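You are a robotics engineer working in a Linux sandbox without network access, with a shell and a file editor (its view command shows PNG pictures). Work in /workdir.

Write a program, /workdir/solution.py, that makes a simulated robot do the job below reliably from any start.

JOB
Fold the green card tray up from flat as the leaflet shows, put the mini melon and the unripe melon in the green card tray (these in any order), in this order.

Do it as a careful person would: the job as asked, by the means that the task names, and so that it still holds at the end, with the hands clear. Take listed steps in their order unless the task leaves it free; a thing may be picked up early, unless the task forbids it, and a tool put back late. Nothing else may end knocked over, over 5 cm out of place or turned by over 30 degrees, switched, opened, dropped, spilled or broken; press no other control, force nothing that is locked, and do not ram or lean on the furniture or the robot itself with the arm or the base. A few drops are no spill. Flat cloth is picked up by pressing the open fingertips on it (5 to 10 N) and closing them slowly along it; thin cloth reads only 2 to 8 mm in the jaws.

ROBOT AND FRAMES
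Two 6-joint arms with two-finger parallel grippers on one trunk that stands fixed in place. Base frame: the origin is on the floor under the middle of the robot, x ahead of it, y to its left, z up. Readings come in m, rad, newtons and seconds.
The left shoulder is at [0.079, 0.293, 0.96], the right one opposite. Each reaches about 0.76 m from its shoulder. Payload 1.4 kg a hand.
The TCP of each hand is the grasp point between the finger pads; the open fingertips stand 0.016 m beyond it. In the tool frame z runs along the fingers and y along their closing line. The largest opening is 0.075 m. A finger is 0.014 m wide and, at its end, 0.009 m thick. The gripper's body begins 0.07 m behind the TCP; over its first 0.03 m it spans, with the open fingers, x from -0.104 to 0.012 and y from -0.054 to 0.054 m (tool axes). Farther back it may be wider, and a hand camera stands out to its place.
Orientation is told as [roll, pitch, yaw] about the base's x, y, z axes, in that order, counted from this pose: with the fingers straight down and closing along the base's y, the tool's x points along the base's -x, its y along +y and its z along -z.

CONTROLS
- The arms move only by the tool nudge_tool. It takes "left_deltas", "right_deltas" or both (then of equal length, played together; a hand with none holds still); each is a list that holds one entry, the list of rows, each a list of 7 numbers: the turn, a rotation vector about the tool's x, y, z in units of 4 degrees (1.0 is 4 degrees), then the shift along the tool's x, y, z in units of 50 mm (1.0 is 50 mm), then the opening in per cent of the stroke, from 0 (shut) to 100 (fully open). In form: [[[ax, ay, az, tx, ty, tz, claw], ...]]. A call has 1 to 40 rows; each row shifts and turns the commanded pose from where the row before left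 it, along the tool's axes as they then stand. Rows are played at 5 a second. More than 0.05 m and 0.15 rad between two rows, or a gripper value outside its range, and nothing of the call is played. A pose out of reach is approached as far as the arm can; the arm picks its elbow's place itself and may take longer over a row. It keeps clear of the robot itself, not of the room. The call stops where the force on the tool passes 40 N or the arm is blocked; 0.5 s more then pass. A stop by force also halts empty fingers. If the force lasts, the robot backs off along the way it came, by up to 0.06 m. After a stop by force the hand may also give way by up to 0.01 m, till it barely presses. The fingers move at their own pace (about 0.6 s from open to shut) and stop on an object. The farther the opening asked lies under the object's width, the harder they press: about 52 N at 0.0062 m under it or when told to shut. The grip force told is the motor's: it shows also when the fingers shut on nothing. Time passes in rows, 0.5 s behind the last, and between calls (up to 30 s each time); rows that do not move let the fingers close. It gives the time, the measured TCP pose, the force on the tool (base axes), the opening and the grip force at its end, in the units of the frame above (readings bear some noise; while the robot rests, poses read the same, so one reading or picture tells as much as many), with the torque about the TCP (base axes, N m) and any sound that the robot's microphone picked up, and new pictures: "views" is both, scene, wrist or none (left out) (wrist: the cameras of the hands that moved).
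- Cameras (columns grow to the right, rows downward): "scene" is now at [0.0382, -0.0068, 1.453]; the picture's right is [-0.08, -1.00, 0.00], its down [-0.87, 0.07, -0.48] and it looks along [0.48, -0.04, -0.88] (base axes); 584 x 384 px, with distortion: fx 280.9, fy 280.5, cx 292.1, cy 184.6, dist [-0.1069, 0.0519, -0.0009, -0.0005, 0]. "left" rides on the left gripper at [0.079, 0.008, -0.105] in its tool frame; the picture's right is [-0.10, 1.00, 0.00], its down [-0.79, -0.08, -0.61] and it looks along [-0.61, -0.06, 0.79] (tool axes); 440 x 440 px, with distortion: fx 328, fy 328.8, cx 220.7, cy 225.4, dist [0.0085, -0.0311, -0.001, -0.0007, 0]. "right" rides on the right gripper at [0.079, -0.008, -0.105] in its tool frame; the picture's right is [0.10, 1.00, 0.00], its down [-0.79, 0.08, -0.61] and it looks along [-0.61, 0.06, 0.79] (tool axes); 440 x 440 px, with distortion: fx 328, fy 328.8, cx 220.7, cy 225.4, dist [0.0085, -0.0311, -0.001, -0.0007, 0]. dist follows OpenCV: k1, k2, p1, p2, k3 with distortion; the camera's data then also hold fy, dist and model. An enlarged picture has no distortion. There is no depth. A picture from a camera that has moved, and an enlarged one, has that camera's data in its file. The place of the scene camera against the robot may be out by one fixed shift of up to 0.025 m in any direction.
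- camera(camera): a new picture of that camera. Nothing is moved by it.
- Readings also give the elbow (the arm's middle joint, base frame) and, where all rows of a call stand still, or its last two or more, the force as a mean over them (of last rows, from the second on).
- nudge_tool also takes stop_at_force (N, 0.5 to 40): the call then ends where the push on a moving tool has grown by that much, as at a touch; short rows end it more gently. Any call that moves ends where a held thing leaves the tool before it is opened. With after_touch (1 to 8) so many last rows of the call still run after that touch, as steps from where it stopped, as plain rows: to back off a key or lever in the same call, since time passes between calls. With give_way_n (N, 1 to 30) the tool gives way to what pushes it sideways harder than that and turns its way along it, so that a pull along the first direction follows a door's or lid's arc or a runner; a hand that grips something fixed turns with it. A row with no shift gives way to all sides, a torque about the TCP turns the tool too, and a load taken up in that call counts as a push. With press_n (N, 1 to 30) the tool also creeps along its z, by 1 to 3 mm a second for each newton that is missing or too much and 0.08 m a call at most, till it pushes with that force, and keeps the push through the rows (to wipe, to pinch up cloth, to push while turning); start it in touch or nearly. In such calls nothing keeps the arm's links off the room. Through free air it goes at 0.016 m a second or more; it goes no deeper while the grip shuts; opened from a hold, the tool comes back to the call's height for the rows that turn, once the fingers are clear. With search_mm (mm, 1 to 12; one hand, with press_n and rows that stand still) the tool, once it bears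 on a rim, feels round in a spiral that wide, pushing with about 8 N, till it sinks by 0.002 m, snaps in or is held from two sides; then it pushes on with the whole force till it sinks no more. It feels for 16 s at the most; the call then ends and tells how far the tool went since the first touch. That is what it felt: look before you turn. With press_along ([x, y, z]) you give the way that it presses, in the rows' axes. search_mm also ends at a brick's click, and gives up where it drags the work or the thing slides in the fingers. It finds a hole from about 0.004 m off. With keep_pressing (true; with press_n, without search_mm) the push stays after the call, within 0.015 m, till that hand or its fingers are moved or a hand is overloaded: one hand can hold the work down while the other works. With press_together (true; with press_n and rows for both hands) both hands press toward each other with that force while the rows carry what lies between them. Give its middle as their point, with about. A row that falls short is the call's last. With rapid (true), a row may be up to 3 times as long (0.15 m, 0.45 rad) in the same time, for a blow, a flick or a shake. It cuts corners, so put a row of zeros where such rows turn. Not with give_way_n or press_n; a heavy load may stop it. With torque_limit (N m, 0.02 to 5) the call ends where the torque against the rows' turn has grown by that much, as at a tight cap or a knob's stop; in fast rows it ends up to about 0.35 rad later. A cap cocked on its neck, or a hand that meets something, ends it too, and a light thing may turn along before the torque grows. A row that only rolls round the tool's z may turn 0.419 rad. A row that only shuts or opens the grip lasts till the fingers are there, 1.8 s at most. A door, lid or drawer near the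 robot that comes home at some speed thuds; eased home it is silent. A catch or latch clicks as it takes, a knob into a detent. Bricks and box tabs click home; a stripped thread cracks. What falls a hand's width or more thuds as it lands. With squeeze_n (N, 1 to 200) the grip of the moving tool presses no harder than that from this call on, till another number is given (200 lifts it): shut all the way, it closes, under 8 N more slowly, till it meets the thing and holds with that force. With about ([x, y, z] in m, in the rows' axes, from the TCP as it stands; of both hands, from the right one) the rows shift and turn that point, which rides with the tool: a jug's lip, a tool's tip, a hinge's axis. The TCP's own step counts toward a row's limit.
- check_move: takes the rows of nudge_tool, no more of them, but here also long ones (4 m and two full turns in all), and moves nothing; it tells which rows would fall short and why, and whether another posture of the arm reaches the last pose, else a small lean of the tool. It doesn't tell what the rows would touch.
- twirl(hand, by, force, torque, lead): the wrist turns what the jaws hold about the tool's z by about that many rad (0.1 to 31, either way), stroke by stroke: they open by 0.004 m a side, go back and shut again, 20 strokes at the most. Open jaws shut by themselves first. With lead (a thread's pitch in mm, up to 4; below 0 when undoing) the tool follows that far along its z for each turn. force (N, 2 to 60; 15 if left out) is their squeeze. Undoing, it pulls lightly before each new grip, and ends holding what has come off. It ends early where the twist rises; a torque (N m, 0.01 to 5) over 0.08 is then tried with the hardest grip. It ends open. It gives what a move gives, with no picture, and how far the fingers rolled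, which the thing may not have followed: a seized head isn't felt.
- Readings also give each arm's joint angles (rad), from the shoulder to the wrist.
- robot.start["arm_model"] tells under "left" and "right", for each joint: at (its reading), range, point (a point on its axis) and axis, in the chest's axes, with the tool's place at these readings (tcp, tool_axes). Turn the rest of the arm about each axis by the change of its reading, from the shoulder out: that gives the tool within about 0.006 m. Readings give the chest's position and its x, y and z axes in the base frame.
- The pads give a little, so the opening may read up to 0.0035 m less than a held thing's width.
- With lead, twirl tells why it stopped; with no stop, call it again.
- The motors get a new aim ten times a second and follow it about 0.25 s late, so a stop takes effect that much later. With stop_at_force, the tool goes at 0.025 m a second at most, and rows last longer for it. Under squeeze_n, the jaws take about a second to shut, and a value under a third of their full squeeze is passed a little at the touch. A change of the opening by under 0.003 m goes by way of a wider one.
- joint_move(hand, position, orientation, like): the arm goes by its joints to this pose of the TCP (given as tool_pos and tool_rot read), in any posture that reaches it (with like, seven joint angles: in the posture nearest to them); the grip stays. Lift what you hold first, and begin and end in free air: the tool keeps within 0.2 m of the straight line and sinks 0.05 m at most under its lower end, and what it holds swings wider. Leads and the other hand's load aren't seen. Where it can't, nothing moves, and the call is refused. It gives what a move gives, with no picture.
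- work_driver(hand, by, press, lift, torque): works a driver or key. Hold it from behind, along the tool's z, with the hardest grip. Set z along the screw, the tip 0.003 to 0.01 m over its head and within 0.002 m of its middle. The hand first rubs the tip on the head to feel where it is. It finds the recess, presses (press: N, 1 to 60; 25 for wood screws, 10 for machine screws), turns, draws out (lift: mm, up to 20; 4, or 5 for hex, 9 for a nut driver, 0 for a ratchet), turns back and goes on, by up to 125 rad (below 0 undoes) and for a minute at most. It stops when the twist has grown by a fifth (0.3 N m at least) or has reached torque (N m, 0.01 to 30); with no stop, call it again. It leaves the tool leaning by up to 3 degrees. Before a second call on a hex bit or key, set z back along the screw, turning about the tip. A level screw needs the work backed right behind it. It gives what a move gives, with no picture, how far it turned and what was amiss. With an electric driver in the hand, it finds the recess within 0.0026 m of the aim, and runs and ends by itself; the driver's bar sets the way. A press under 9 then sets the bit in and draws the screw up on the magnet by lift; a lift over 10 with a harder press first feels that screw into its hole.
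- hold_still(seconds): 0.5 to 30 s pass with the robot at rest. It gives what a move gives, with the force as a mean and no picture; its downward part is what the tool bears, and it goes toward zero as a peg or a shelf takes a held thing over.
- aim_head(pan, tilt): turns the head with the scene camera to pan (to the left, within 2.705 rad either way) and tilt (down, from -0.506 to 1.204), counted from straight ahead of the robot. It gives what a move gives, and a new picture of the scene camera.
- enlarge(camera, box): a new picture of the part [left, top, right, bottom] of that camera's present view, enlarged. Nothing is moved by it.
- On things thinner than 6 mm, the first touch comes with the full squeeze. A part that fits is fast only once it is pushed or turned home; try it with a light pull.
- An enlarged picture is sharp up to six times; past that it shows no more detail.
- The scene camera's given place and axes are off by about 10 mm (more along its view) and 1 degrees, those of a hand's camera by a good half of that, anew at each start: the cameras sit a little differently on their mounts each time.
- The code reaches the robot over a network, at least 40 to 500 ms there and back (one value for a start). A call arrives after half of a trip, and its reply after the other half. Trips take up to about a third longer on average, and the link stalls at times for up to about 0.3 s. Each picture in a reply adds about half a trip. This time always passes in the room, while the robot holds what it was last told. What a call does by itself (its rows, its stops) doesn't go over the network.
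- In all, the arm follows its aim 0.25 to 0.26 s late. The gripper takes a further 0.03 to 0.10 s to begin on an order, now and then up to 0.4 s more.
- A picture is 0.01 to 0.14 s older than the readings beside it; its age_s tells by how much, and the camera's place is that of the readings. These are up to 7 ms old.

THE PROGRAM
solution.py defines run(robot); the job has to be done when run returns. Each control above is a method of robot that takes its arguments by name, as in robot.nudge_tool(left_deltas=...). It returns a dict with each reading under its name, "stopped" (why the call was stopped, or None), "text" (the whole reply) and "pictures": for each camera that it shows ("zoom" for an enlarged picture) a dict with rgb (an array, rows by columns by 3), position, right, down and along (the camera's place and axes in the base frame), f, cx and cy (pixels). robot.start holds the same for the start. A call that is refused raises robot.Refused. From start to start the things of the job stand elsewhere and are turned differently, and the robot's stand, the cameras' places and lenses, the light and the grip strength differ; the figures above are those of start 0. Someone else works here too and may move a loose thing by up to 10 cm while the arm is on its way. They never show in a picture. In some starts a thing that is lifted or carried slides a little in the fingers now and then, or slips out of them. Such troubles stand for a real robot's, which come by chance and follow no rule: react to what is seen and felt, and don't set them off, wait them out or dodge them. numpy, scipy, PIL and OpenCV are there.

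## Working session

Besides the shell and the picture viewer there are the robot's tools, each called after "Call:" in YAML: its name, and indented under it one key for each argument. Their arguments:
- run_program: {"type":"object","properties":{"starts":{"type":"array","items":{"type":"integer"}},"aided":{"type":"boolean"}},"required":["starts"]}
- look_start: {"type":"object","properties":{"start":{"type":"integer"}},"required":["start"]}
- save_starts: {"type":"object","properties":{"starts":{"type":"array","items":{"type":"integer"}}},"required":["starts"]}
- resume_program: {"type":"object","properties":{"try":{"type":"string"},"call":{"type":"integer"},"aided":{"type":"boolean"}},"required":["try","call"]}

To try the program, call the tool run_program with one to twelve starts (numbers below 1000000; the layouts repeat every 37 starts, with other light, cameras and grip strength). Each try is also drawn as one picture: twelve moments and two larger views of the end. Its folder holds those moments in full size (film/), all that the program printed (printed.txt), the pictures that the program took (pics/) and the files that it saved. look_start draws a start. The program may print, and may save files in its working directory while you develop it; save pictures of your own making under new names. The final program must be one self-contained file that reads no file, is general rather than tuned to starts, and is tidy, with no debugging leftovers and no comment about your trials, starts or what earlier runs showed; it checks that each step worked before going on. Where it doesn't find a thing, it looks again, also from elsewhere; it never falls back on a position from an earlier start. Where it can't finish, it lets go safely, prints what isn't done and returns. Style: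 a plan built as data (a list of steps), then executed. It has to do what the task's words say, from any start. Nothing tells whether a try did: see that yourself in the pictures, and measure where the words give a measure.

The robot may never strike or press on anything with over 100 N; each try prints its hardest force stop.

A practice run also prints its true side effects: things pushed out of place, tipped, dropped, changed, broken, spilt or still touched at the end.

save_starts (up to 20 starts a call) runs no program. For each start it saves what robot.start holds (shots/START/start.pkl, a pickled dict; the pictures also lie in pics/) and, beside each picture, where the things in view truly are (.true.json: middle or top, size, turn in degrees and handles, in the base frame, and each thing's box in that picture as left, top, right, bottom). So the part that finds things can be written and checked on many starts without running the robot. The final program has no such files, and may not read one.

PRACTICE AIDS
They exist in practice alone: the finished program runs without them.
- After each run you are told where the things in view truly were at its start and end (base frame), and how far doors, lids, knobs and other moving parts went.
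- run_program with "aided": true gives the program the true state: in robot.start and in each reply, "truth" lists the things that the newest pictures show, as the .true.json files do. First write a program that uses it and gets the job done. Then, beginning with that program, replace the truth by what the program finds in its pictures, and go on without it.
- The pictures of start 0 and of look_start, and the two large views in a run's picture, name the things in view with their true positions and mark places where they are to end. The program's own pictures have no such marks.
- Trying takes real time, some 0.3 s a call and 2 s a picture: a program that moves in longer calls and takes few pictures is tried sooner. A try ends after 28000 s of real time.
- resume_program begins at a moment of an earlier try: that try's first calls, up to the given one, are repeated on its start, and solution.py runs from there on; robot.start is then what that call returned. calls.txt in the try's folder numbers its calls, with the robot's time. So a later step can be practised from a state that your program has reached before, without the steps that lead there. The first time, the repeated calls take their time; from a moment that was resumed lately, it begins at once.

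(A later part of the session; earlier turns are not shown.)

```bash
cd /workdir && sed -n 1,260p src/d_plan.py
```

```text
# ------------------------------------------------------------------ strokes, and postures for them

DEPTH = 0.015  # how far a fingertip reaches past the edge of the card that it pushes
ARM_GAP = 0.04  # by the balls; any nearer and the robot holds its arms apart
SHOULDER_PLATE = np.array([[-0.2, -0.47, 0.79], [0.162, 0.47, 0.875]])
MELON_LONG, MELON_WIDE = 0.0395, 0.027  # half axes
REST_LONG, REST_WIDE, REST_TOP = 0.086, 0.05, 0.004  # half sides, and thickness
EAR_AIM, ROLLED, ROLLED_BEFORE = 158, 152, 88  # degrees
SPARE_WAYPOINTS, ROLL_FORCE = 4, 4
NO_SHIFT = [(np.zeros(3), 0)]
LEADING_ROLLS = [(90, 0), (120, 0.1), (150, 0.1), (180, 0), (210, 0.1), (240, 0.1), (270, 0)]


@dataclass
class Waypoint:
    """Where the shut fingertips meet the card, the way they lead, and their push on it."""
    point: np.ndarray
    lead: np.ndarray = field(default_factory=lambda: np.zeros(3))
    force: np.ndarray = field(default_factory=lambda: np.zeros(3))

    def pose(self, R):
        return touching(self.point, R, self.lead, 2 * FINGER_THICKNESS)


@dataclass
class Pinch(Waypoint):
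    """The same for one finger, while the other stands so far outward, to back a wall from outside."""
    span: float = 0.0

    def pose(self, R):
        finger, outward = touching(self.point, R, self.lead, FINGER_THICKNESS), -self.lead
        across = R[..., 1] * each(np.sign(R[..., 1] @ outward))
        pad = finger.tip + across * FINGER_THICKNESS / 2
        corner = FINGER_WIDTH / 2 * np.abs(R[..., 0] @ outward) + DEPTH * np.maximum(R[..., 2] @ outward, 0)
        opening = np.clip((self.span + corner - (pad - self.point) @ outward) / (across @ outward), 0, FULL_OPENING)
        return Pose(finger.p + across * each(FINGER_THICKNESS + opening) / 2, R, opening)


@dataclass
class Grip(Waypoint):
    """The jaws round a point that lies at offset in the tool's axes; what they hold has turned by spin since the stroke began."""
    opening: float = 0.0
    offset: tuple = (0.0, 0.0, 0.0)
    spin: float = 0.0

    def pose(self, R):
        R = turn(UP * self.spin) @ R
        return Pose(self.point - R @ self.offset, R, np.full(R.shape[:-2], self.opening))


@dataclass
class Grasp(Grip):
    """The same round a melon with this long axis. A lower finger passes close by it, to keep off the ground."""
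    axis: np.ndarray = None

    def pose(self, R):
        width = 2 * np.sqrt(MELON_WIDE ** 2 + (MELON_LONG ** 2 - MELON_WIDE ** 2) * (R[..., 1] @ self.axis) ** 2)
        bias = np.maximum((self.opening - width) / 2 - 0.005, 0) * np.clip(R[..., 2, 1] / 0.6, -1, 1)
        return Pose(super().pose(R).p + R[..., 1] * each(bias), R, np.maximum(self.opening, width))


@dataclass
class Stroke:
    """One push on a panel, and the ways to set the hand for it, each a list of (choice, cost).

    Shifts move the whole path; leans tilt the top of the hand outward and sideways; rolls turn its camera
    side from outward, in degrees. The hand keeps clear of the trays, but for the panels that it touches.
    The toll is a further cost, of the tool's axes; the slack is the reach that the arm should have to spare.
    """
    path: list
    outward: np.ndarray
    shifts: list
    back_leans: list
    side_leans: list
    rolls: list
    trays: list
    touches: tuple = ()
    margin: float = 0.002
    toll: Callable = lambda R: 0
    slack: float = 0.015

    def options(self):
        choices = list(product(self.shifts, self.back_leans, self.side_leans, self.rolls))
        shift, back, side, roll = (np.array([choice[k][0] for choice in choices]) for k in range(4))
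        along, roll = np.cross(UP, self.outward), each(np.radians(roll))
        R = axes(-UP - each(back) * self.outward - each(side) * along, self.outward * np.cos(roll) + along * np.sin(roll))
        return R, shift, np.array([sum(cost for _, cost in choice) for choice in choices], float) + self.toll(R)


@dataclass
class Posture:
    """An arm's way to do a stroke: the tool's axes, and the shift of the path."""
    arm: str
    R: np.ndarray
    shift: np.ndarray
    path: list

    def shifted(self, by):
        return replace(self, shift=self.shift + by)

    def pose(self, index):
        return self.path[index].pose(self.R).shifted(self.shift)

    def ends(self):
        return [self.pose(0), self.pose(-1)]

    def aims(self):
        return [pushing(self.arm, self.pose(index), way.force) for index, way in enumerate(self.path)]


def both_ways(*choices):
    return sorted({(s * value, cost) for value, cost in choices for s in SIDES})


def along_hinge(outward, *choices):
    return [(np.cross(UP, outward) * place, cost) for place, cost in both_ways(*choices)]


def hold_down(tray, spots, toward, trays):
    """The holding hand presses on the floor, best pointing a little toward the other hand's push."""
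    return Stroke([Waypoint(tray.at(0, 0, CARD))], -toward, [(tray.way(u, v), cost) for u, v, cost in spots],
                  [(0.22, 0), (0.1, 0.5), (-0.05, 1.2)], both_ways((0, 0), (0.15, 0.3)),
                  [(roll, 0) for roll in range(0, 360, 30)], trays, margin=0.016)


def wall_hold(tray, side, trays):
    spots = [(u, -v * side, 8 * v) for u in (-0.085, -0.045, 0.0, 0.045, 0.085) for v in (0.0, 0.013, 0.026)]
    return hold_down(tray, spots, tray.way(0, side), trays)


def end_hold(tray, end, trays):
    """The hand may lean far out of the other's way, and come nearer to the other end once that is closed."""
    hold = hold_down(tray, [(-end * u, 0, 60 * u * u) for u in (0, 0.04, 0.08)], tray.way(end, 0), trays)
    return replace(hold, back_leans=[*hold.back_leans, (0.33, 1.6)], margin=0.011 if tray.closed(-end) else hold.margin)


def floor_drag(tray, goal):
    """The fingertips on the floor draw the flat tray along. The soft wrist trails, so they are sent a little farther."""
    start, end = tray.at(0, 0, CARD), goal.at(0, 0, CARD)
    path = [Waypoint(point) for point in (*np.linspace(start, end, 4), end + 0.024 * unit(end - start))]
    return Stroke(path, unit(end - start), [(tray.way(u, 0), abs(u) * 4) for u in (-0.08, -0.04, 0, 0.04, 0.08)],
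                  [(0, 0.1), (0.14, 0), (0.27, 0.4), (-0.12, 0.7)], both_ways((0, 0), (0.14, 0.2), (0.27, 0.6)),
                  [(roll, 0) for roll in range(0, 360, 45)], [])


def wall_carry(tray, goal, side):
    """The jaws on a standing wall slide and turn the tray; they lean inward, which leaves the crease as it is."""
    path = [Grip(tray.toward(goal, t).at(0, side * HALF_WIDTH, WALL - 0.006), spin=t * (goal.yaw - tray.yaw), opening=0.04)
            for t in np.linspace(0, 1, 9)]
    return Stroke(path, tray.way(0, side), NO_SHIFT, [(-0.08, 0), (-0.16, 0.4)], both_ways((0, 0), (0.2, 0.1), (0.4, 0.4)),
                  [(90, 0), (270, 0)], [])


def edge_lift(tray, crease, inland):
    """The first lift of a flat panel. The fingertips press level on its cut edge, about as hard as would buckle it,
    so that little friction is needed to carry the edge up. They need either table under them or none near."""
    kind, side = crease
    if kind == "wall":
        outward, hinge, reach, presses, top = tray.way(0, side), tray.at(0, side * HALF_WIDTH), WALL, [12, 12.5, 12, 9], 50
        shifts, touches, care = along_hinge(outward, (0, 0), (0.025, 0), (0.05, 0), (0.08, 0)), (crease,), 1
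    else:
        outward, hinge, reach, presses, top = tray.way(side, 0), tray.at(side * HALF_LENGTH, 0), OUTER + STRIP + INNER, [9, 5, 4, 4], 47
        shifts, touches, care = along_hinge(outward, (0, 0)), (("inner", side), ("outer", side)), 0.2
    shifts = [(shift, care * np.interp(inland(hinge + reach * outward + shift), [-0.04, -0.02, 0.01, 0.02, 0.035], [1.3, 3, 3, 0.8, 0]))
              for shift, _ in shifts]
    path = [Waypoint(hinge + reach * outward * np.cos(a) + UP * (reach * np.sin(a) - np.interp(a, [0.3, 1.0], [0, 0.008])), -outward,
                     UP * np.interp(a, [0, 0.15], [0, 1.5]) - outward * np.interp(a, [0, 0.35, 0.6, 1.0], presses))
            for a in np.radians(np.linspace(0, top, 13))]
    return Stroke(path, outward, shifts, [(-0.1, 0), (-0.2, 0.8)], both_ways((0, 0), (0.13, 0.2), (0.26, 0.6)),
                  [(90, 0), (270, 0)], [tray], touches)


def wall_fold(tray, side):
    """A long wall is pushed up and on over, nearly onto the floor; the last waypoints are to spare."""
    outward, hinge, first, path = tray.way(0, side), tray.at(0, side * HALF_WIDTH), tray.angles["wall", side], []
    for a in (*np.linspace(first, np.radians(148), 20), *np.radians(148 + 4 * np.arange(1, SPARE_WAYPOINTS + 1))):
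        if a < np.pi / 2:
            out, height = WALL * np.cos(a) + CARD / 2 * np.sin(a), max(0.002, WALL * np.sin(a) - np.interp(a, [1.1, 1.5], [0.018, DEPTH]))
        else:
            out, height = (WALL - DEPTH) * np.cos(a) + CARD / 2 * np.sin(a), (WALL - DEPTH) * np.sin(a) + CARD / 2 * (1 - np.cos(a))
        edgewise, across = np.interp(a, [0.6, 1.2], [7, 0]), np.interp(a - first, [0, 0.3], [0, 1]) * np.interp(a, [1.2, 1.9], [7, 9.5])
        force = UP * (across * np.cos(a) - edgewise * np.sin(a)) - outward * (edgewise * np.cos(a) + across * np.sin(a))
        path.append(Waypoint(hinge + outward * out + UP * height, -outward, force))
    return Stroke(path, outward, along_hinge(outward, (0, 0), (0.035, 0), (0.07, 0), (0.1, 0.2)),
                  [(0.24, 0), (0.1, 0), (-0.05, 0.2), (-0.18, 0.6)], both_ways((0, 0), (0.2, 0.1), (0.4, 0.5)),
                  [(roll, cost + 0.5 * (120 < roll < 240)) for roll, cost in LEADING_ROLLS],
                  [tray, *(tray.folded({("wall", side): np.radians(angle)}) for angle in (90, 120, 150))], (("wall", side), ("ear", -1, side), ("ear", 1, side)),
                  toll=lambda R: 16 * np.maximum(overhang(R, -outward) - 0.03, 0) ** 2)


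def ear_turn(tray, end, side):
    """An ear is taken nearly onto its long wall; one that was there before and sprang back too far is taken farther.
    The push begins low and far out, or the wall would tip and dig the ear into the flap."""
    crease, path = ("ear", end, side), []
    first = tray.degrees(*crease)
    last = EAR_AIM if first < 45 else min(EAR_AIM + (85 - first) / KEPT_SHARE, 168)
    for angle in np.linspace(first, last, int(abs(last - first) / 8) + 3):
        radius, height = (np.interp(angle, [20, 90], values) for values in ([0.05, 0.04], [0.032, 0.047]))
        hinge, away, rising, _ = tray.folded({crease: np.radians(angle)}).panels()[crease]
        lead = unit(np.cross(UP, away)) * -end * side
        path.append(Waypoint(hinge + away * radius + rising * height - lead * CARD / 2, lead, lead * np.interp(angle - first, [0, 23], [0, 3])))
    return Stroke(path, tray.way(end, 0), NO_SHIFT, both_ways((0, 0), (0.17, 0.1), (0.34, 0.4)),
                  [(0, 0), (end * side * 0.17, 0.3), (end * side * 0.34, 1.0)],
                  [(180 - end * side * twist, abs(twist - 10) / 40) for twist in (-30, -15, 0, 15, 30, 45)], [tray], (crease, ("wall", side)))


def wall_nudge(tray, side):
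    """A long wall that has sagged is pushed upright, till its ears touch the floor."""
    outward, hinge = tray.way(0, side), tray.at(0, side * HALF_WIDTH, CARD / 2)
    path = [Waypoint(hinge + (WALL - DEPTH) * UP * np.sin(a) + outward * (WALL * np.cos(a) + CARD / 2), -outward, -outward * push)
            for a, push in np.linspace((tray.angles["wall", side], 0), (np.radians(95), 3), 5)]
    return Stroke(path, outward, along_hinge(outward, (0.03, 0), (0.065, 0), (0.1, 0)), both_ways((0, 0), (0.17, 0.1), (0.34, 0.4)),
                  both_ways((0, 0), (0.2, 0.1), (0.4, 0.5)), LEADING_ROLLS, [tray], (("wall", side), ("ear", -1, side), ("ear", 1, side)))


def flap_raise(tray, end):
    """An end flap is pushed up by its free edge until the outer wall stands against the ears."""
    outward, hinge, path = tray.way(end, 0), tray.at(end * HALF_LENGTH, 0), []
    first = np.array([tray.angles["outer", end], tray.angles["inner", end]])
    last = np.array([np.radians(92), max(first[1], np.radians(35))])
    for t in np.linspace(0, 1, 20):
        outer, inner = first + t * (last - first)
        start, rising, _, _ = tray.folded({("outer", end): outer, ("inner", end): inner}).panels()["inner", end]
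        edge = start + INNER * rising
        out, height = (edge - hinge) @ outward, edge[2] - TABLE - 0.017
        if rising @ outward < 0:
            out -= 0.017 * (rising @ outward) / rising[2]
        path.append(Waypoint(hinge + outward * (out + CARD / 2) + UP * max(height, 0.0), -outward,
                             outward * -np.interp(t, [0, 0.15, 0.6], [2, 4.5, 2.5])))
    return Stroke(path, outward, NO_SHIFT, [(0.2, 0), (0.08, 0), (-0.05, 0.2), (-0.18, 0.7)],
                  both_ways((0, 0), (0.2, 0.1), (0.4, 0.5)), LEADING_ROLLS,
                  [tray, tray.folded({("outer", end): last[0], ("inner", end): last[1]})],
                  (("outer", end), ("strip", end), ("inner", end)), toll=lambda R: 6 * np.maximum(overhang(R, -outward) - 0.03, 0) ** 2)


def roll_path(tray, end):
    """With open jaws: one finger rolls the inner wall over the ears and most of the way down, the other backs the outer wall."""
    outward, hinge, path = tray.way(end, 0), tray.at(end * HALF_LENGTH, 0), []
    first = tray.angles["outer", end], tray.angles["inner", end]
    standing = np.radians(92), max(first[1], np.radians(35))
    for outer, inner in np.vstack([np.linspace(first, standing, 8, endpoint=False), np.linspace(standing, np.radians([90, ROLLED]), 21)]):
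        start, rising, _, _ = tray.folded({("outer", end): outer, ("inner", end): inner}).panels()["inner", end]
        slope = outer + inner
        face = outward * np.sin(slope) - UP * np.cos(slope)
        point = start + rising * INNER + face * CARD / 2 - (UP if slope < np.pi / 2 else rising) * 0.016
        if slope > np.pi:
            point = point - outward * FINGER_THICKNESS - rising * np.interp(np.degrees(slope), [200, 242], [FINGER_THICKNESS, -0.003])
        span = (hinge - point) @ outward + CARD / 2 + np.interp(slope, np.radians([120, 192, 215]), [0.1, 0.04, 0])
        path.append(Pinch(point, -outward, -face * np.interp(slope, [sum(first), 2.0, 3.3, 3.8], [0, 3, 5, 0]), span))
    return path


def straddle_path(tray, end):
    """For a flap that has been rolled before: the jaws come down astride it, the outer finger stands it up,
    and the inner one draws the free edge down by friction."""
    outward, hinge = tray.way(end, 0), tray.at(end * HALF_LENGTH, 0)
    first_outer, first_inner = tray.angles["outer", end], tray.angles["inner", end]

    def extent(outer, inner):
        """How far outward the top of the outer wall and the free edge are, and how high that edge."""
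```

```bash
cd /workdir && sed -n 260,481p src/d_plan.py
```

```text
        """How far outward the top of the outer wall and the free edge are, and how high that edge."""
        start, rising, _, _ = tray.folded({("outer", end): outer, ("inner", end): inner}).panels()["inner", end]
        edge = start + rising * INNER - hinge
        return OUTER * np.cos(outer) + CARD / 2, edge @ outward - CARD / 2, edge[2]

    def jaws(outside, inside, height):
        return Grip(hinge + outward * (outside + inside) / 2 + UP * (height + FINGERTIP[2]), opening=outside - inside)

    top, edge, _ = extent(first_outer, first_inner)
    opening, edge_height = min(top - edge + 0.028, FULL_OPENING), extent(np.pi / 2, first_inner)[2]
    heights = [np.clip(edge_height - 0.013, 0.024, OUTER * np.sin(outer) - 0.009) for outer in (first_outer, np.pi / 2)]
    path = [jaws((top + edge + opening) / 2, (top + edge - opening) / 2, heights[0])]
    for outer, height in np.linspace((first_outer, heights[0]), (np.radians(92), heights[1]), 6)[1:]:
        top, edge, _ = extent(outer, first_inner)
        path.append(jaws(top, max(top - opening, edge - 0.01), height))
    for inner in np.arange(first_inner, np.radians(ROLLED - 8), 0.09):
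        top, edge, height = extent(np.pi / 2, inner)
        path += [jaws(top, edge + 0.005, max(height - edge_height + heights[1], 0.012))] * (1 + 2 * (inner == first_inner))
    return path + [jaws(CARD / 2, -0.028, 0.024)] * 2


def flap_roll(tray, end):
    afresh = tray.degrees("inner", end) < ROLLED_BEFORE
    return Stroke((roll_path if afresh else straddle_path)(tray, end), tray.way(end, 0), NO_SHIFT,
                  [(0, 0), (-0.08, 0.6), (0.08, 0.6), (0.16, 1.6)], both_ways((0, 0), (0.17, 0.1), (0.34, 0.5)),
                  [(90, 0), (270, 0)], [tray.folded({("outer", end): np.pi / 2, ("inner", end): np.pi})],
                  (("outer", end), ("strip", end), ("inner", end), ("ear", end, -1), ("ear", end, 1)))


def outward_from(arm, point):
    return unit((point - ARM_BASE[arm]) * [1, 1, 0])


def melon_grasp(melon, arm, short, back):
    """The jaws close across a melon. As far as the reach requires, the hand leans, stops short, and grips back toward the near end."""
    axis, outward = heading(melon.yaw), outward_from(arm, melon.centre)
    point = melon.centre + UP * 0.002 - axis * np.sign(axis @ outward) * back
    path = [Grasp(point, opening=opening, offset=(0, 0, short + more), axis=axis)
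            for more, opening in (*((more, FULL_OPENING) for more in (0.1, 0.055, 0.028, 0)), (0, 0))]
    return Stroke(path, outward, [(np.zeros(3), (short / 0.011) ** 2 + (back / 0.016) ** 2)],
                  [(-np.tan(tilt), tilt ** 2) for tilt in np.radians([0, 12, 22, 30, 36, 41, 45, 48, 51, 54, 57, 60])],
                  both_ways((0, 0), (0.25, 0.1), (0.5, 0.4)), [(roll, 0) for roll in range(0, 360, 12)], [],
                  toll=lambda R: (R[..., 1] @ axis / 0.4) ** 2 + (R[..., 2, 1] / 0.6) ** 2, slack=0.0005)


def melon_roll(melon, arm, way, over):
    """The shut fingers reach so far over a melon, press lightly and roll it this way; they stop before the tips are past its top."""
    outward = outward_from(arm, melon.centre)
    lengthwise = abs(outward @ way)
    start = melon.centre + UP * MELON_WIDE + outward * over - way * (0.027 - 0.021 * lengthwise)
    end = start + way * (0.058 + (2 * over - 0.03) * lengthwise)
    path = [Waypoint(start + UP * 0.018), Waypoint(start), *(Waypoint(point, force=-UP * ROLL_FORCE) for point in (start, start, end, end))]
    return Stroke(path, outward, [(np.zeros(3), 100 * (0.02 - over))], [(-np.tan(tilt), abs(tilt - 1.1)) for tilt in np.radians(np.arange(48, 77, 4))],
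                  both_ways((0, 0), (0.5, 0.2)), [(roll, 0) for roll in (70, 90, 110, 250, 270, 290)], [], slack=0.002)


def melon_lay(tray, held, spin, others):
    """A held melon is laid about level and turned by spin, clear of the walls and the others, and best near an end."""
    melon = Melon(tray.at(0, 0, CARD + MELON_WIDE + 0.003), tray.yaw + spin)
    path = [Grip(melon.centre, opening=held.width + 0.014, offset=held.offset + [0, 0, more]) for more in (0.05, 0)]
    spots = []
    for u, v in product(np.linspace(-0.075, 0.075, 9), (-0.02, 0, 0.02)):
        balls = melon.shifted(tray.way(u, v)).balls()
        room = np.min([tray.room_for(balls, ["floor"]), *(other.room_for(balls) for other in others)])
        spots.append((tray.way(u, v), 100 * max(0.018 - room, 0) + 20 * (room < 0.003) + 25 * max(0.055 - abs(u), 0) * (not others)))
    leans = [(-np.tan(held.pitch + tilt), toll) for tilt, toll in both_ways((0, 0), (0.2, 0.2), (0.4, 0.7), (0.6, 1.5), (0.85, 2.8)) if abs(held.pitch + tilt) < 1.2]
    return Stroke(path, heading(melon.yaw), spots, leans, both_ways((0, 0), (0.2, 0.3)), [(0, 0)], [tray], margin=0.008, slack=0.008)


@dataclass
class Held:
    """A melon in the jaws: where its middle is in the tool's axes, and the pitch of its long axis from the tool's x toward z."""
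    name: str
    arm: str
    width: float
    offset: np.ndarray
    pitch: float


@dataclass
class Leaflet:
    """The leaflet, leaning back from the middle of its foot."""
    foot: np.ndarray
    back: np.ndarray

    def room_for(self, balls):
        d = balls[..., :3] - self.foot
        behind, beside, height = d @ self.back, np.abs(d @ np.cross(UP, self.back)) - 0.21, d[..., 2]
        before = np.maximum.reduce([height * 0.588 - behind * 0.809, height - 0.265, behind - 0.2, -behind])
        return np.where(np.minimum(before, beside) > 0, np.hypot(before, beside), np.maximum(before, beside)) - balls[..., 3]


@dataclass
class Melon:
    """A melon's middle, and the direction of its long axis."""
    centre: np.ndarray
    yaw: float

    def balls(self, count=3):
        along = np.linspace(-1, 1, count)
        radii = MELON_WIDE - 0.0015 * along ** 2
        return np.column_stack([self.centre + each(along * (MELON_LONG - radii[0])) * heading(self.yaw), radii])

    def shifted(self, by):
        return replace(self, centre=self.centre + by)

    def beyond_reach(self):
        """How much too far it is for a sure grip; one that points at the arm may be farther."""
        return min(length((self.centre - ARM_BASE[arm])[:2]) - 0.675 - 0.045 * (outward_from(arm, self.centre) @ heading(self.yaw)) ** 2 for arm in ARMS)

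    def room_for(self, balls):
        return np.min([length(balls[..., :3] - own[:3]) - own[3] for own in self.balls()], 0) - balls[..., 3]


class Rest(Place):
    """The loose plate on which the melons lie, each between two low rails."""

    @classmethod
    def under(cls, first, second):
        middle, apart = (first.centre + second.centre) / 2, first.centre - second.centre
        return cls(*middle[:2], np.arctan2(apart[1], apart[0])) if length(apart) < 0.13 else None

    def room_for(self, balls):
        return (np.abs(self.local(balls[..., :3])) - [REST_LONG, REST_WIDE, REST_TOP]).max(-1) - balls[..., 3]

    def bears(self, melon):
        return (np.abs(self.local(melon.centre)[:2]) < [REST_LONG, REST_WIDE]).all()


@dataclass
class Ground:
    """What a melon lies on, for fingertips that may just graze it."""
    height: float

    def room_for(self, balls):
        return 2 * (balls[..., 2] - balls[..., 3] - self.height)


def room_by_plate(points):
    return length(points - np.clip(points, *SHOULDER_PLATE))


def catches(tray):
    """Whether raised card is so near the robot that it may catch under its shoulder plate."""
    return room_by_plate(tray.corners()).min() < 0.018


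def room_in_scene(balls, obstacles):
    """The least gap of an arm to the table, the robot's shoulder plate and the things that stand about."""
    body, hand = balls[..., FINGERS_END:, :], balls[..., :HAND_END + 6, :]
    plate = room_by_plate(hand[..., :3]) - hand[..., 3] - 0.015
    gaps = [body[..., 2] - body[..., 3] - TABLE, plate, *(thing.room_for(balls) for thing in obstacles)]
    return np.min([gap.min(-1) for gap in gaps], 0)


class Postures:
    """All the ways in which an arm can do a stroke, the cheapest first; tight spots add to the cost."""

    def __init__(self, arm, stroke, obstacles):
        R, shift, cost = stroke.options()
        self.arm, self.path = arm, stroke.path
        self.keys = [self.path[i] for i in np.unique(np.linspace(0, len(self.path) - 1, 5).round().astype(int))]
        poses = [key.pose(R).shifted(shift) for key in self.keys]
        q = np.stack([joints_for(arm, pose) for pose in poses], 1)
        aims = np.stack([pushing_joints(arm, pose, key.force) for pose, key in zip(poses, self.keys)], 1)
        above = np.stack([joints_for(arm, poses[i].shifted(UP * up - self.keys[i].lead * 0.015)) for i, up in ((-1, 0.04), (0, 0.04), (0, 0.085))], 1)
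        above[:, 2] = np.where(np.isnan(above[:, 2]).any(1)[:, None], above[:, 1], above[:, 2])
        room = joint_room(np.hstack([q, aims, above[:, :2]])).min(1)
        openings = np.stack([pose.opening for pose in poses + poses[:1] * 2], 1)
        R, shift, cost, q, aims, openings, room = (values[room > 0.03] for values in (R, shift, cost, q, np.hstack([aims, above[:, 1:]]), openings, room))
        balls = arm_balls(arm, q, openings[:, :-2])
        clear = room_in_scene(balls, obstacles).min(1)
        card = np.ones(len(cost))
        for tray in stroke.trays:
            card = np.minimum(card, tray.room_for(balls[..., :HAND_END, :], ("floor", *stroke.touches)).min((1, 2)))
        cost += 4 * np.maximum(0.25 - room, 0) + 50 * np.maximum(0.03 - clear, 0) + 100 * np.maximum(stroke.margin - card, 0)
        cost += np.interp(spare_reach(q).min(1) / stroke.slack, [0.15, 0.6, 1.3], [3, 0.8, 0])
        order = [i for i in np.argsort(cost) if clear[i] > 0.008 and card[i] > stroke.margin - 0.006]
        self.R, self.shift, self.cost = R[order], shift[order], cost[order]
        self.balls = arm_balls(arm, aims[order], openings[order])

    def __len__(self):
        return len(self.cost)

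    def __getitem__(self, i):
        return Posture(self.arm, self.R[i], self.shift[i], self.path)

    def best_beside(self, spots, balls, costs, gap=ARM_GAP):
        """The best of these postures beside any of some arms that hold the tray at spots, as (cost, hold, posture).
        Twisting the tray about the spot costs, and so does crowding: the two balls that come nearest in the best pair
        so far are tried on all pairs, till the best one has no nearer balls."""
        twist = np.max([np.abs(np.cross(key.point + self.shift - spots[:, None], key.force)[..., 2]) for key in self.keys], 0)
        costs, own = each(costs) + self.cost + 3 * twist ** 2, self.balls.reshape(len(self), -1, 4)
        spare = np.full(costs.shape, 0.014)
        while (spare > 0).any():
            totals = np.where(spare > 0, costs + 30 * (0.014 - spare), np.inf)
            hold, posture = np.unravel_index(totals.argmin(), totals.shape)
            gaps = ball_gaps(balls[hold], own[posture]) - gap
            if gaps.min() > spare[hold, posture] - 1e-4:
                return totals[hold, posture], hold, posture
            theirs, ours = np.unravel_index(gaps.argmin(), gaps.shape)
            spare = np.minimum(spare, ball_gaps(balls[:, theirs], own[:, ours]) - gap)
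        return np.inf, None, None


def plan_hold(holding, stroke, obstacles):
    """The cost of the best way for one arm to hold the tray while the other does a stroke, and that hold."""
    best = np.inf, None
    for arm in ARMS:
        if (postures := Postures(arm, stroke, obstacles)) and postures.cost[0] < best[0] and (holds := Postures(OTHER[arm], holding, obstacles)):
            cost, index, _ = postures.best_beside(holds.path[0].point + holds.shift, holds.balls[:, 0], holds.cost)
            if cost < best[0]:
                best = cost, holds[index]
    return best


def plan_alone(choices, obstacles):
    """The cost of the best of some (arm, stroke) choices, for an arm that works alone, and its posture."""
    options = [postures for arm, stroke in choices if (postures := Postures(arm, stroke, obstacles))]
    return min(((postures.cost[0], postures[0]) for postures in options), key=lambda option: option[0], default=(np.inf, None))
```

```bash
cd /workdir && sed -n 1,330p src/f_steps.py
```

```text
# ------------------------------------------------------------------ doing the steps

DRAG_FORCE, FOLD_FORCES, RIM_FORCE = 10, (16, 24), 18
LIGHT_SQUEEZE, MELON_SQUEEZE, FULL_SQUEEZE = 14, 22, 200
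TAB_SQUEEZES = [(FULL_SQUEEZE, 14, 14), (24, 12, 16), (FULL_SQUEEZE, 8, 14), (FULL_SQUEEZE, 16, 12), (34, 10, 16)]  # a pinch, then two slides
GRASP_DEPTHS = [(0, 0), (0.005, 0), (0.01, 0), (0.004, 0.008), (0.008, 0.008), (0.004, 0.015), (0.008, 0.015), (0.008, 0.022)]
CREASE_SECONDS, LOOKOUT, LAY_REACH = 8, 0.15, 0.535
ALL_WAYS = unit(np.array([way for way in product((-1, 0, 1), (-1, 0, 1), (0, 1)) if any(way)]))
PARKED = {arm: np.array([swing, -0.05, 1.45, 1.4, np.pi / 2, 0.0]) for arm, swing in zip(ARMS, (-0.4, 0.05))}


class Moved(StepFailed):
    """A thing is no longer where the stroke was planned for."""


def parked(arm, swing=None):
    """A pose high up and out of the way. The right arm stays in front of its shoulder: the table may end at a wall there."""
    return chain(arm, PARKED[arm] if swing is None else np.array([swing, *PARKED[arm][1:]]), FULL_OPENING)[0]


class Job:
    """What is known of the table, and the actions of which the steps are made."""

    def __init__(self, robot):
        self.rig = Rig(robot)
        self.eyes = Eyes(self.rig)
        self.tray, self.leaflet, self.rest, self.support, self.melons = None, None, None, None, {}
        self.holder, self.hold_force, self.held = None, 0, None
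        self.clicks = Counter()

    def obstacles(self, *but):
        things = self.leaflet, self.rest, *self.melons.values()
        return [thing for thing in things if thing and not any(thing is other for other in but)]

    # ---- looking

    def sweep(self, arm, swings=(0.05, 0.4, 0.75)):
        """A hand's views of the table from high above it, and its poses for them."""
        views, poses = [], []
        for swing in swings:
            self.travel(arm, parked(arm, swing))
            views.append(self.eyes.hand(arm))
            poses.append(self.rig.pose(arm))
        self.travel(arm, parked(arm))
        return views, poses

    def park(self, arms=ARMS):
        for arm in sorted(arms, key=lambda arm: -self.rig.pose(arm).tip[2]):
            if length(self.rig.pose(arm).p - parked(arm).p) > 0.02 and not self.holds(arm):
                self.travel(arm, parked(arm))

    def survey(self):
        """Finds the tray, the leaflet, the melons and their rest."""
        for arm in ARMS:
            self.rise(arm, 0.12)
        self.park()
        for swings in ((0.05, 0.4, 0.75), (0.2, 0.55, 0.9)):
            arms, hands = zip(*((arm, view) for arm in ARMS for view in self.eyes.learn_mount(arm, *self.sweep(arm, swings))))
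            if seen := self.eyes.calibrate(arms, hands):
                break
        else:
            raise StepFailed("the flat tray is not seen")
        views = [self.eyes.scene(), *seen.views[1:]]
        self.tray, self.leaflet = seen.tray, find_leaflet(views)
        if len(self.note_melons(views)) == 2:
            self.rest = Rest.under(*self.melons.values())
        foot = [self.leaflet.foot + np.cross(UP, self.leaflet.back) * 0.2 * side for side in SIDES]
        rests = [melon.centre + heading(angle) * 0.04 for melon in self.melons.values() for angle in np.arange(8) * np.pi / 4]
        behind = [self.tray.at(end * 0.1, HALF_WIDTH + WALL + 0.04) for end in SIDES]
        self.support = cv2.convexHull(np.float32([*self.tray.corners(), *behind, *foot, *rests])[:, :2].copy())

    def inland(self, point):
        """How far a point lies within the part of the table that is known to be there: all between the things on it."""
        return cv2.pointPolygonTest(self.support, numbers(point[:2]), True)

    def note_melons(self, views):
        """Notes each melon as the surest of these views shows it, and tells which were seen."""
        sights = sorted(((share / (0.005 + view.doubt[3] * length(melon.centre - view.position)), name, melon) for view in views
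                         for name, (melon, share) in find_melons(view).items()), key=lambda sight: sight[0])
        seen = {name: melon for _, name, melon in sights}
        self.melons.update(seen)
        return set(seen)

    def find_melon(self, name):
        """Looks for a melon with the arms out of the way: by the scene camera, then by each hand."""
        self.melons.pop(name, None)
        self.park()
        if name not in self.note_melons([self.eyes.scene()]) and not any(name in self.note_melons(self.sweep(arm)[0]) for arm in ARMS):
            raise StepFailed(f"the {name} is not seen")

    def inspect(self):
        """Looks the tray over with both hands off it."""
        self.let_go()
        self.park()
        self.look(ARMS, self.tray.loose_creases())

    def look(self, arms, creases=(), search=False):
        """Brings the tray up to date; gives how far these hands truly are from where they read."""
        seen = self.eyes.sight(self.tray, arms, creases, search)
        if seen.share < 0.4:
            raise StepFailed("the tray is not seen clearly")
        self.tray = seen.tray
        return [view.error[:3] for view in seen.views[1:]]

    def lookout(self, arm, pose):
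        """The pose above this one from which the hand's camera sees the most, as far as the other arm leaves room."""
        way = raised(arm, joints_for(arm, pose), TABLE + LOOKOUT)
        clear = [*(self.room_at(arm, np.array(way), FULL_OPENING)[2:] > 0.012), False]
        return chain(arm, way[min(1 + clear.index(False), len(way) - 1)], FULL_OPENING)[0]

    def line_up(self, posture, stroke_of):
        """Looks at the tray from above a stroke, and fits the posture to where the hand sees it."""
        arm, planned = posture.arm, self.tray
        lookout = self.lookout(arm, posture.pose(0))
        if self.held:
            self.travel(arm, lookout.opened(0.0), 0.13)
        else:
            self.travel(arm, lookout)
        error, = self.look([arm])
        if self.tray.distance_to(planned) > 0.02 or np.abs(self.tray.numbers() - planned.numbers())[3:].max() > 0.25:
            raise Moved("the tray is not as it was")
        if not self.held:
            self.rig.move(arm, [lookout.opened(float(posture.pose(0).opening))] * 2)
        return replace(posture, shift=posture.shift - error, path=stroke_of(self.tray).path)

    def look_back(self, arm, creases=(), search=False):
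        """Looks at the tray from above the place where a hand has just worked."""
        self.travel(arm, self.lookout(arm, self.rig.pose(arm)).opened(self.rig.told[arm].opening))
        self.look([arm], creases, search)

    # ---- getting about

    def room_at(self, arm, q, opening):
        """An arm's least gap, at each of these joint angles, to the other arm and the things that stand about."""
        balls = arm_balls(arm, q, opening)
        return np.minimum(gap_between(balls, self.rig.balls(OTHER[arm])) - 0.022, room_in_scene(balls, self.obstacles()))

    def room_over_tray(self, arm, q, opening):
        return self.tray.room_for(arm_balls(arm, q, opening)).min(-1) - 0.01 if self.tray else np.ones(q.shape[:-1])

    def way_out(self, arm, q, opening):
        """Joint angles on the way from a tight spot into free air, each step the one that gains the most room."""
        way, best = [q], -np.inf
        while len(way) < 14:
            options = joints_for(arm, chain(arm, way[-1])[0].shifted(0.015 * ALL_WAYS))
            options = np.vstack([options, way[-1] + 0.04 * np.eye(6)[:3], way[-1] - 0.04 * np.eye(6)[:3]])
            options = options[joint_room(options) >= min(joint_room(q), 0.03)]
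            merit = sum(-np.exp(-room(arm, options, opening) / 0.01) for room in (self.room_at, self.room_over_tray))
            if not len(options) or merit.max() <= best or best > -0.003:
                break
            way.append(options[merit.argmax()])
            best = merit.max()
        return way

    def travel(self, arm, goal, least_height=0.0):
        """Brings a hand through free air to a pose, by the first of several ways that keeps clear of everything."""
        rig = self.rig
        rig.resettle(arm)
        start, best, most = rig.told[arm], None, -np.inf
        opening = max(rig.pose(arm).opening, goal.opening)
        ends = rig.joints(arm), joints_for(arm, goal)
        if joint_room(ends[1]) < -0.02:
            raise StepFailed(f"a pose is out of the {arm} arm's reach")
        enough = min(0.015, *self.room_at(arm, np.array(ends), opening) - 0.002)
        for tight, share, height in product((False, True), (0, 0.5, 1), (least_height, 0.16, 0.23, 0.3)):
            if not share and height == least_height:
                exits = [self.way_out(arm, q, opening) if tight else [q] for q in ends]
            out, back = (way[:-1] + raised(arm, way[-1], TABLE + height) for way in exits)
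            middle = (out[-1] + back[-1]) / 2
            across = [out[-1], *([middle + share * (PARKED[arm] - middle)] if share else []), back[-1]]
            way = joint_way([*out[:-1], *across, *back[-2::-1]])
            room = min(self.room_at(arm, way, opening).min(), self.room_over_tray(arm, joint_way(across), opening).min())
            if room > most:
                best, most = way, room
            if room >= enough:
                break
        if most < min(enough, 0.002):
            self.note(f"NOWAY {most:.3f} {enough:.3f} {self.room_at(arm, np.array(ends), opening)} {np.round(ends, 2).tolist()} {rig.joints(OTHER[arm]).round(2)}", arm)
            raise StepFailed(f"the {arm} arm has no clear way")
        openings = np.linspace(start.opening, goal.opening, len(best))
        rig.move(arm, [chain(arm, q, opening)[0] for q, opening in zip(best[1:-1], openings[1:])] + [goal])
        if rig.astray(arm) and length(rig.pose(arm).p - goal.p) < 0.04:
            rig.resettle(arm)
            rig.move(arm, [goal])
        if length(rig.pose(arm).p - goal.p) > 0.015:
            raise StepFailed(f"the {arm} hand did not get where it was sent")

    def descend(self, arm, goal):
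        """From a lookout, straight down to a pose."""
        way = raised(arm, joints_for(arm, goal), self.rig.told[arm].tip[2] - 0.03)
        if joint_room(way[0]) < -0.02:
            raise StepFailed(f"a pose is out of the {arm} arm's reach")
        self.rig.move(arm, [chain(arm, q, goal.opening)[0] for q in way[::-1]])
        if length(self.rig.pose(arm).p - goal.p) > 0.012:
            raise StepFailed(f"the {arm} hand did not get down to its place")

    def rise(self, arm, by):
        """Straight up, as far as the other arm leaves room."""
        pose, opening = self.rig.pose(arm), self.rig.told[arm].opening
        way = np.array(raised(arm, self.rig.joints(arm), pose.tip[2] + by))
        gaps = gap_between(arm_balls(arm, way, opening), self.rig.balls(OTHER[arm]))
        count = [*(gaps[1:] > min(gaps[0], ARM_GAP - 0.01)), False].index(False)
        self.rig.move(arm, [chain(arm, q, opening)[0] for q in way[1:count + 1]], step=0.02)

    def make_way(self, arm, poses, gap=0.1):
        """Takes the other arm off if it is near one of these poses of a hand, or the way up from them."""
        other = OTHER[arm]
        way = np.array([q for pose in poses for q in raised(arm, joints_for(arm, pose), TABLE + LOOKOUT)])
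        if gap_between(arm_balls(arm, way, FULL_OPENING), self.rig.balls(other)).min() < gap:
            self.park([other])

    def let_go(self):
        if arm := self.holder:
            self.make_way(arm, [self.rig.pose(arm)], 0.07)
            self.holder = None
            self.rise(arm, 0.09)

    def back_off(self):
        """After trouble: frees both hands, the upper one first, and takes them out of the way, but for one with a melon."""
        rig, self.holder = self.rig, None
        arms = sorted(ARMS, key=lambda arm: -rig.pose(arm).tip[2])
        for arm in arms:
            pose = rig.pose(arm)
            rig.told[arm] = pose.opened(0.0 if self.holds(arm) else min(pose.opening + 0.015 * (pose.opening > 0.001), FULL_OPENING))
            rig.unsure.add(arm)
            with suppress(StepFailed):
                rig.move(arm, [rig.told[arm]] * 2)
                self.rise(arm, TABLE + 0.12 - pose.tip[2])
        for arm in arms * 2:
            with suppress(StepFailed):
                self.park([arm])

    # ---- a place at which the arms can work

    def effort(self, steps, tray, limit=np.inf):
        """The cost of doing the steps in turn, beginning with this tray, the first counting most; it gives up above the limit."""
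        total = 0.0
        for number, step in enumerate(steps):
            stroke = step.stroke(tray)
            rising = tray.folded({crease: max(tray.angles[crease], np.radians(50)) for crease in step.result if crease[0] == "wall"})
            cost = 7 if catches(rising) else min(plan_hold(step.hold(tray, stroke.trays), stroke, self.obstacles())[0], 7)
            total += cost ** 2 / (1 + number)
            if total > limit:
                break
            tray = tray.folded({crease: np.radians(angle) for crease, angle in step.result.items()})
        return total

    def may_stand(self, goal):
        """Whether the middle of the floor lies where there is surely table, and the card keeps clear of all things on its way there."""
        if any(self.inland(goal.at(end * 0.1, side * 0.03)) < 0 for end, side in product(SIDES, SIDES)) or catches(goal):
            return False
        rim = self.tray.local(MODEL.place(MODEL.frames(self.tray), slice(None, None, 5))[0])
        places = [self.tray.toward(goal, share) for share in np.linspace(0, 1, 6)]
        rims = np.pad([place.at(0, 0) + rim @ turn(UP * place.yaw).T for place in places], ((0, 0), (0, 0), (0, 1)))
        rooms = (thing.room_for(rims).min(1) for thing in self.obstacles())
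        return all(room.min() >= min(room[0], 0.022) - 0.003 for room in rooms)

    def handles(self):
        return [side for side in SIDES if self.tray.degrees("wall", side) > 70]

    def places_around(self, spins=(0,)):
        grid = np.arange(-0.18, 0.19, 0.03)
        return [self.tray.shifted((x, y), spin) for x, y, spin in product(grid, grid, spins)]

    def better_place(self, steps):
        """If the arms cannot do the first of these steps well where the tray is, a better place for all of them."""
        tray, goal = self.tray, None
        if (first := self.effort(steps[:1], tray)) < 2.7 ** 2:
            return None
        least = self.effort(steps, tray) - 3
        handy = PLACE_FOR_ENDS if len(self.handles()) == 2 else PLACE_FOR_WALLS
        places = sorted(self.places_around(np.radians(np.arange(-70, 71, 10) if self.handles() else [0])),
                        key=lambda place: place.distance_to(handy) + 0.5 * place.distance_to(tray))
        better = (place for place in islice(filter(self.may_stand, places), 120) if self.effort(steps[:1], place) < first - 1)
        for place in islice(better, 20):
            toll = 20 * place.distance_to(tray)
            if (effort := self.effort(steps, place, least - toll) + toll) < least:
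                least, goal = effort, place
        return goal

    def make_room(self, steps):
        for _ in range(3):
            if not (goal := self.better_place(steps)):
                return
            self.drag(goal)

    def drag(self, goal):
        """Slides the tray to a place, or as far toward it as one arm can."""
        rig, handles = self.rig, self.handles()
        if self.tray.distance_to(goal) < 0.015:
            return
        self.let_go()
        for share in (1, 0.6, 0.3):
            near = self.tray.toward(goal, share)
            makers = [partial(wall_carry, goal=near, side=side) for side in handles] or [partial(floor_drag, goal=near)]
            (_, posture), maker = min(((plan_alone([(arm, maker(self.tray)) for arm in ARMS], self.obstacles()), maker) for maker in makers),
                                      key=lambda option: option[0][0])
            if posture:
                break
        else:
            raise StepFailed("no arm can slide the tray")
        self.make_way(posture.arm, posture.ends())
        arm, posture = posture.arm, self.line_up(posture, maker)
        poses = [posture.pose(index) for index in range(len(posture.path))]
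        if handles:
            self.descend(arm, poses[0])
            rig.move(arm, [poses[0].opened(0.0)] * 3, squeeze_n=LIGHT_SQUEEZE)
            rig.move(arm, [pose.opened(0.0) for pose in poses], step=0.015)
            rig.move(arm, [poses[-1]] * 2, squeeze_n=FULL_SQUEEZE)
        else:
            self.descend(arm, poses[0].shifted(UP * 0.016))
            rig.move(arm, [poses[0].shifted(-UP * 0.002)], step=0.009)
            rig.play(arm, [pose.shifted(-UP * 0.002) for pose in [poses[0]] * 4 + poses], step=0.012,
                     press_n=DRAG_FORCE, press_along=numbers(-posture.R[2]))
            rig.unsure.add(arm)
        self.rise(arm, 0.04)
        self.tray = near
        self.look_back(arm, search=True)

    # ---- folding

    def beside_holder(self, stroke):
        """The cost of the free arm's best posture for a stroke, and that posture."""
        if not (postures := Postures(OTHER[self.holder], stroke, self.obstacles())):
            return np.inf, None
        cost, _, index = postures.best_beside(self.rig.pose(self.holder).tip[None], self.rig.balls(self.holder)[None], [0], ARM_GAP - 0.007)
        return cost, None if index is None else postures[index]

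    def get_set(self, step):
        """Sees that one hand holds the tray down for a step, and lines the other up above its stroke."""
```

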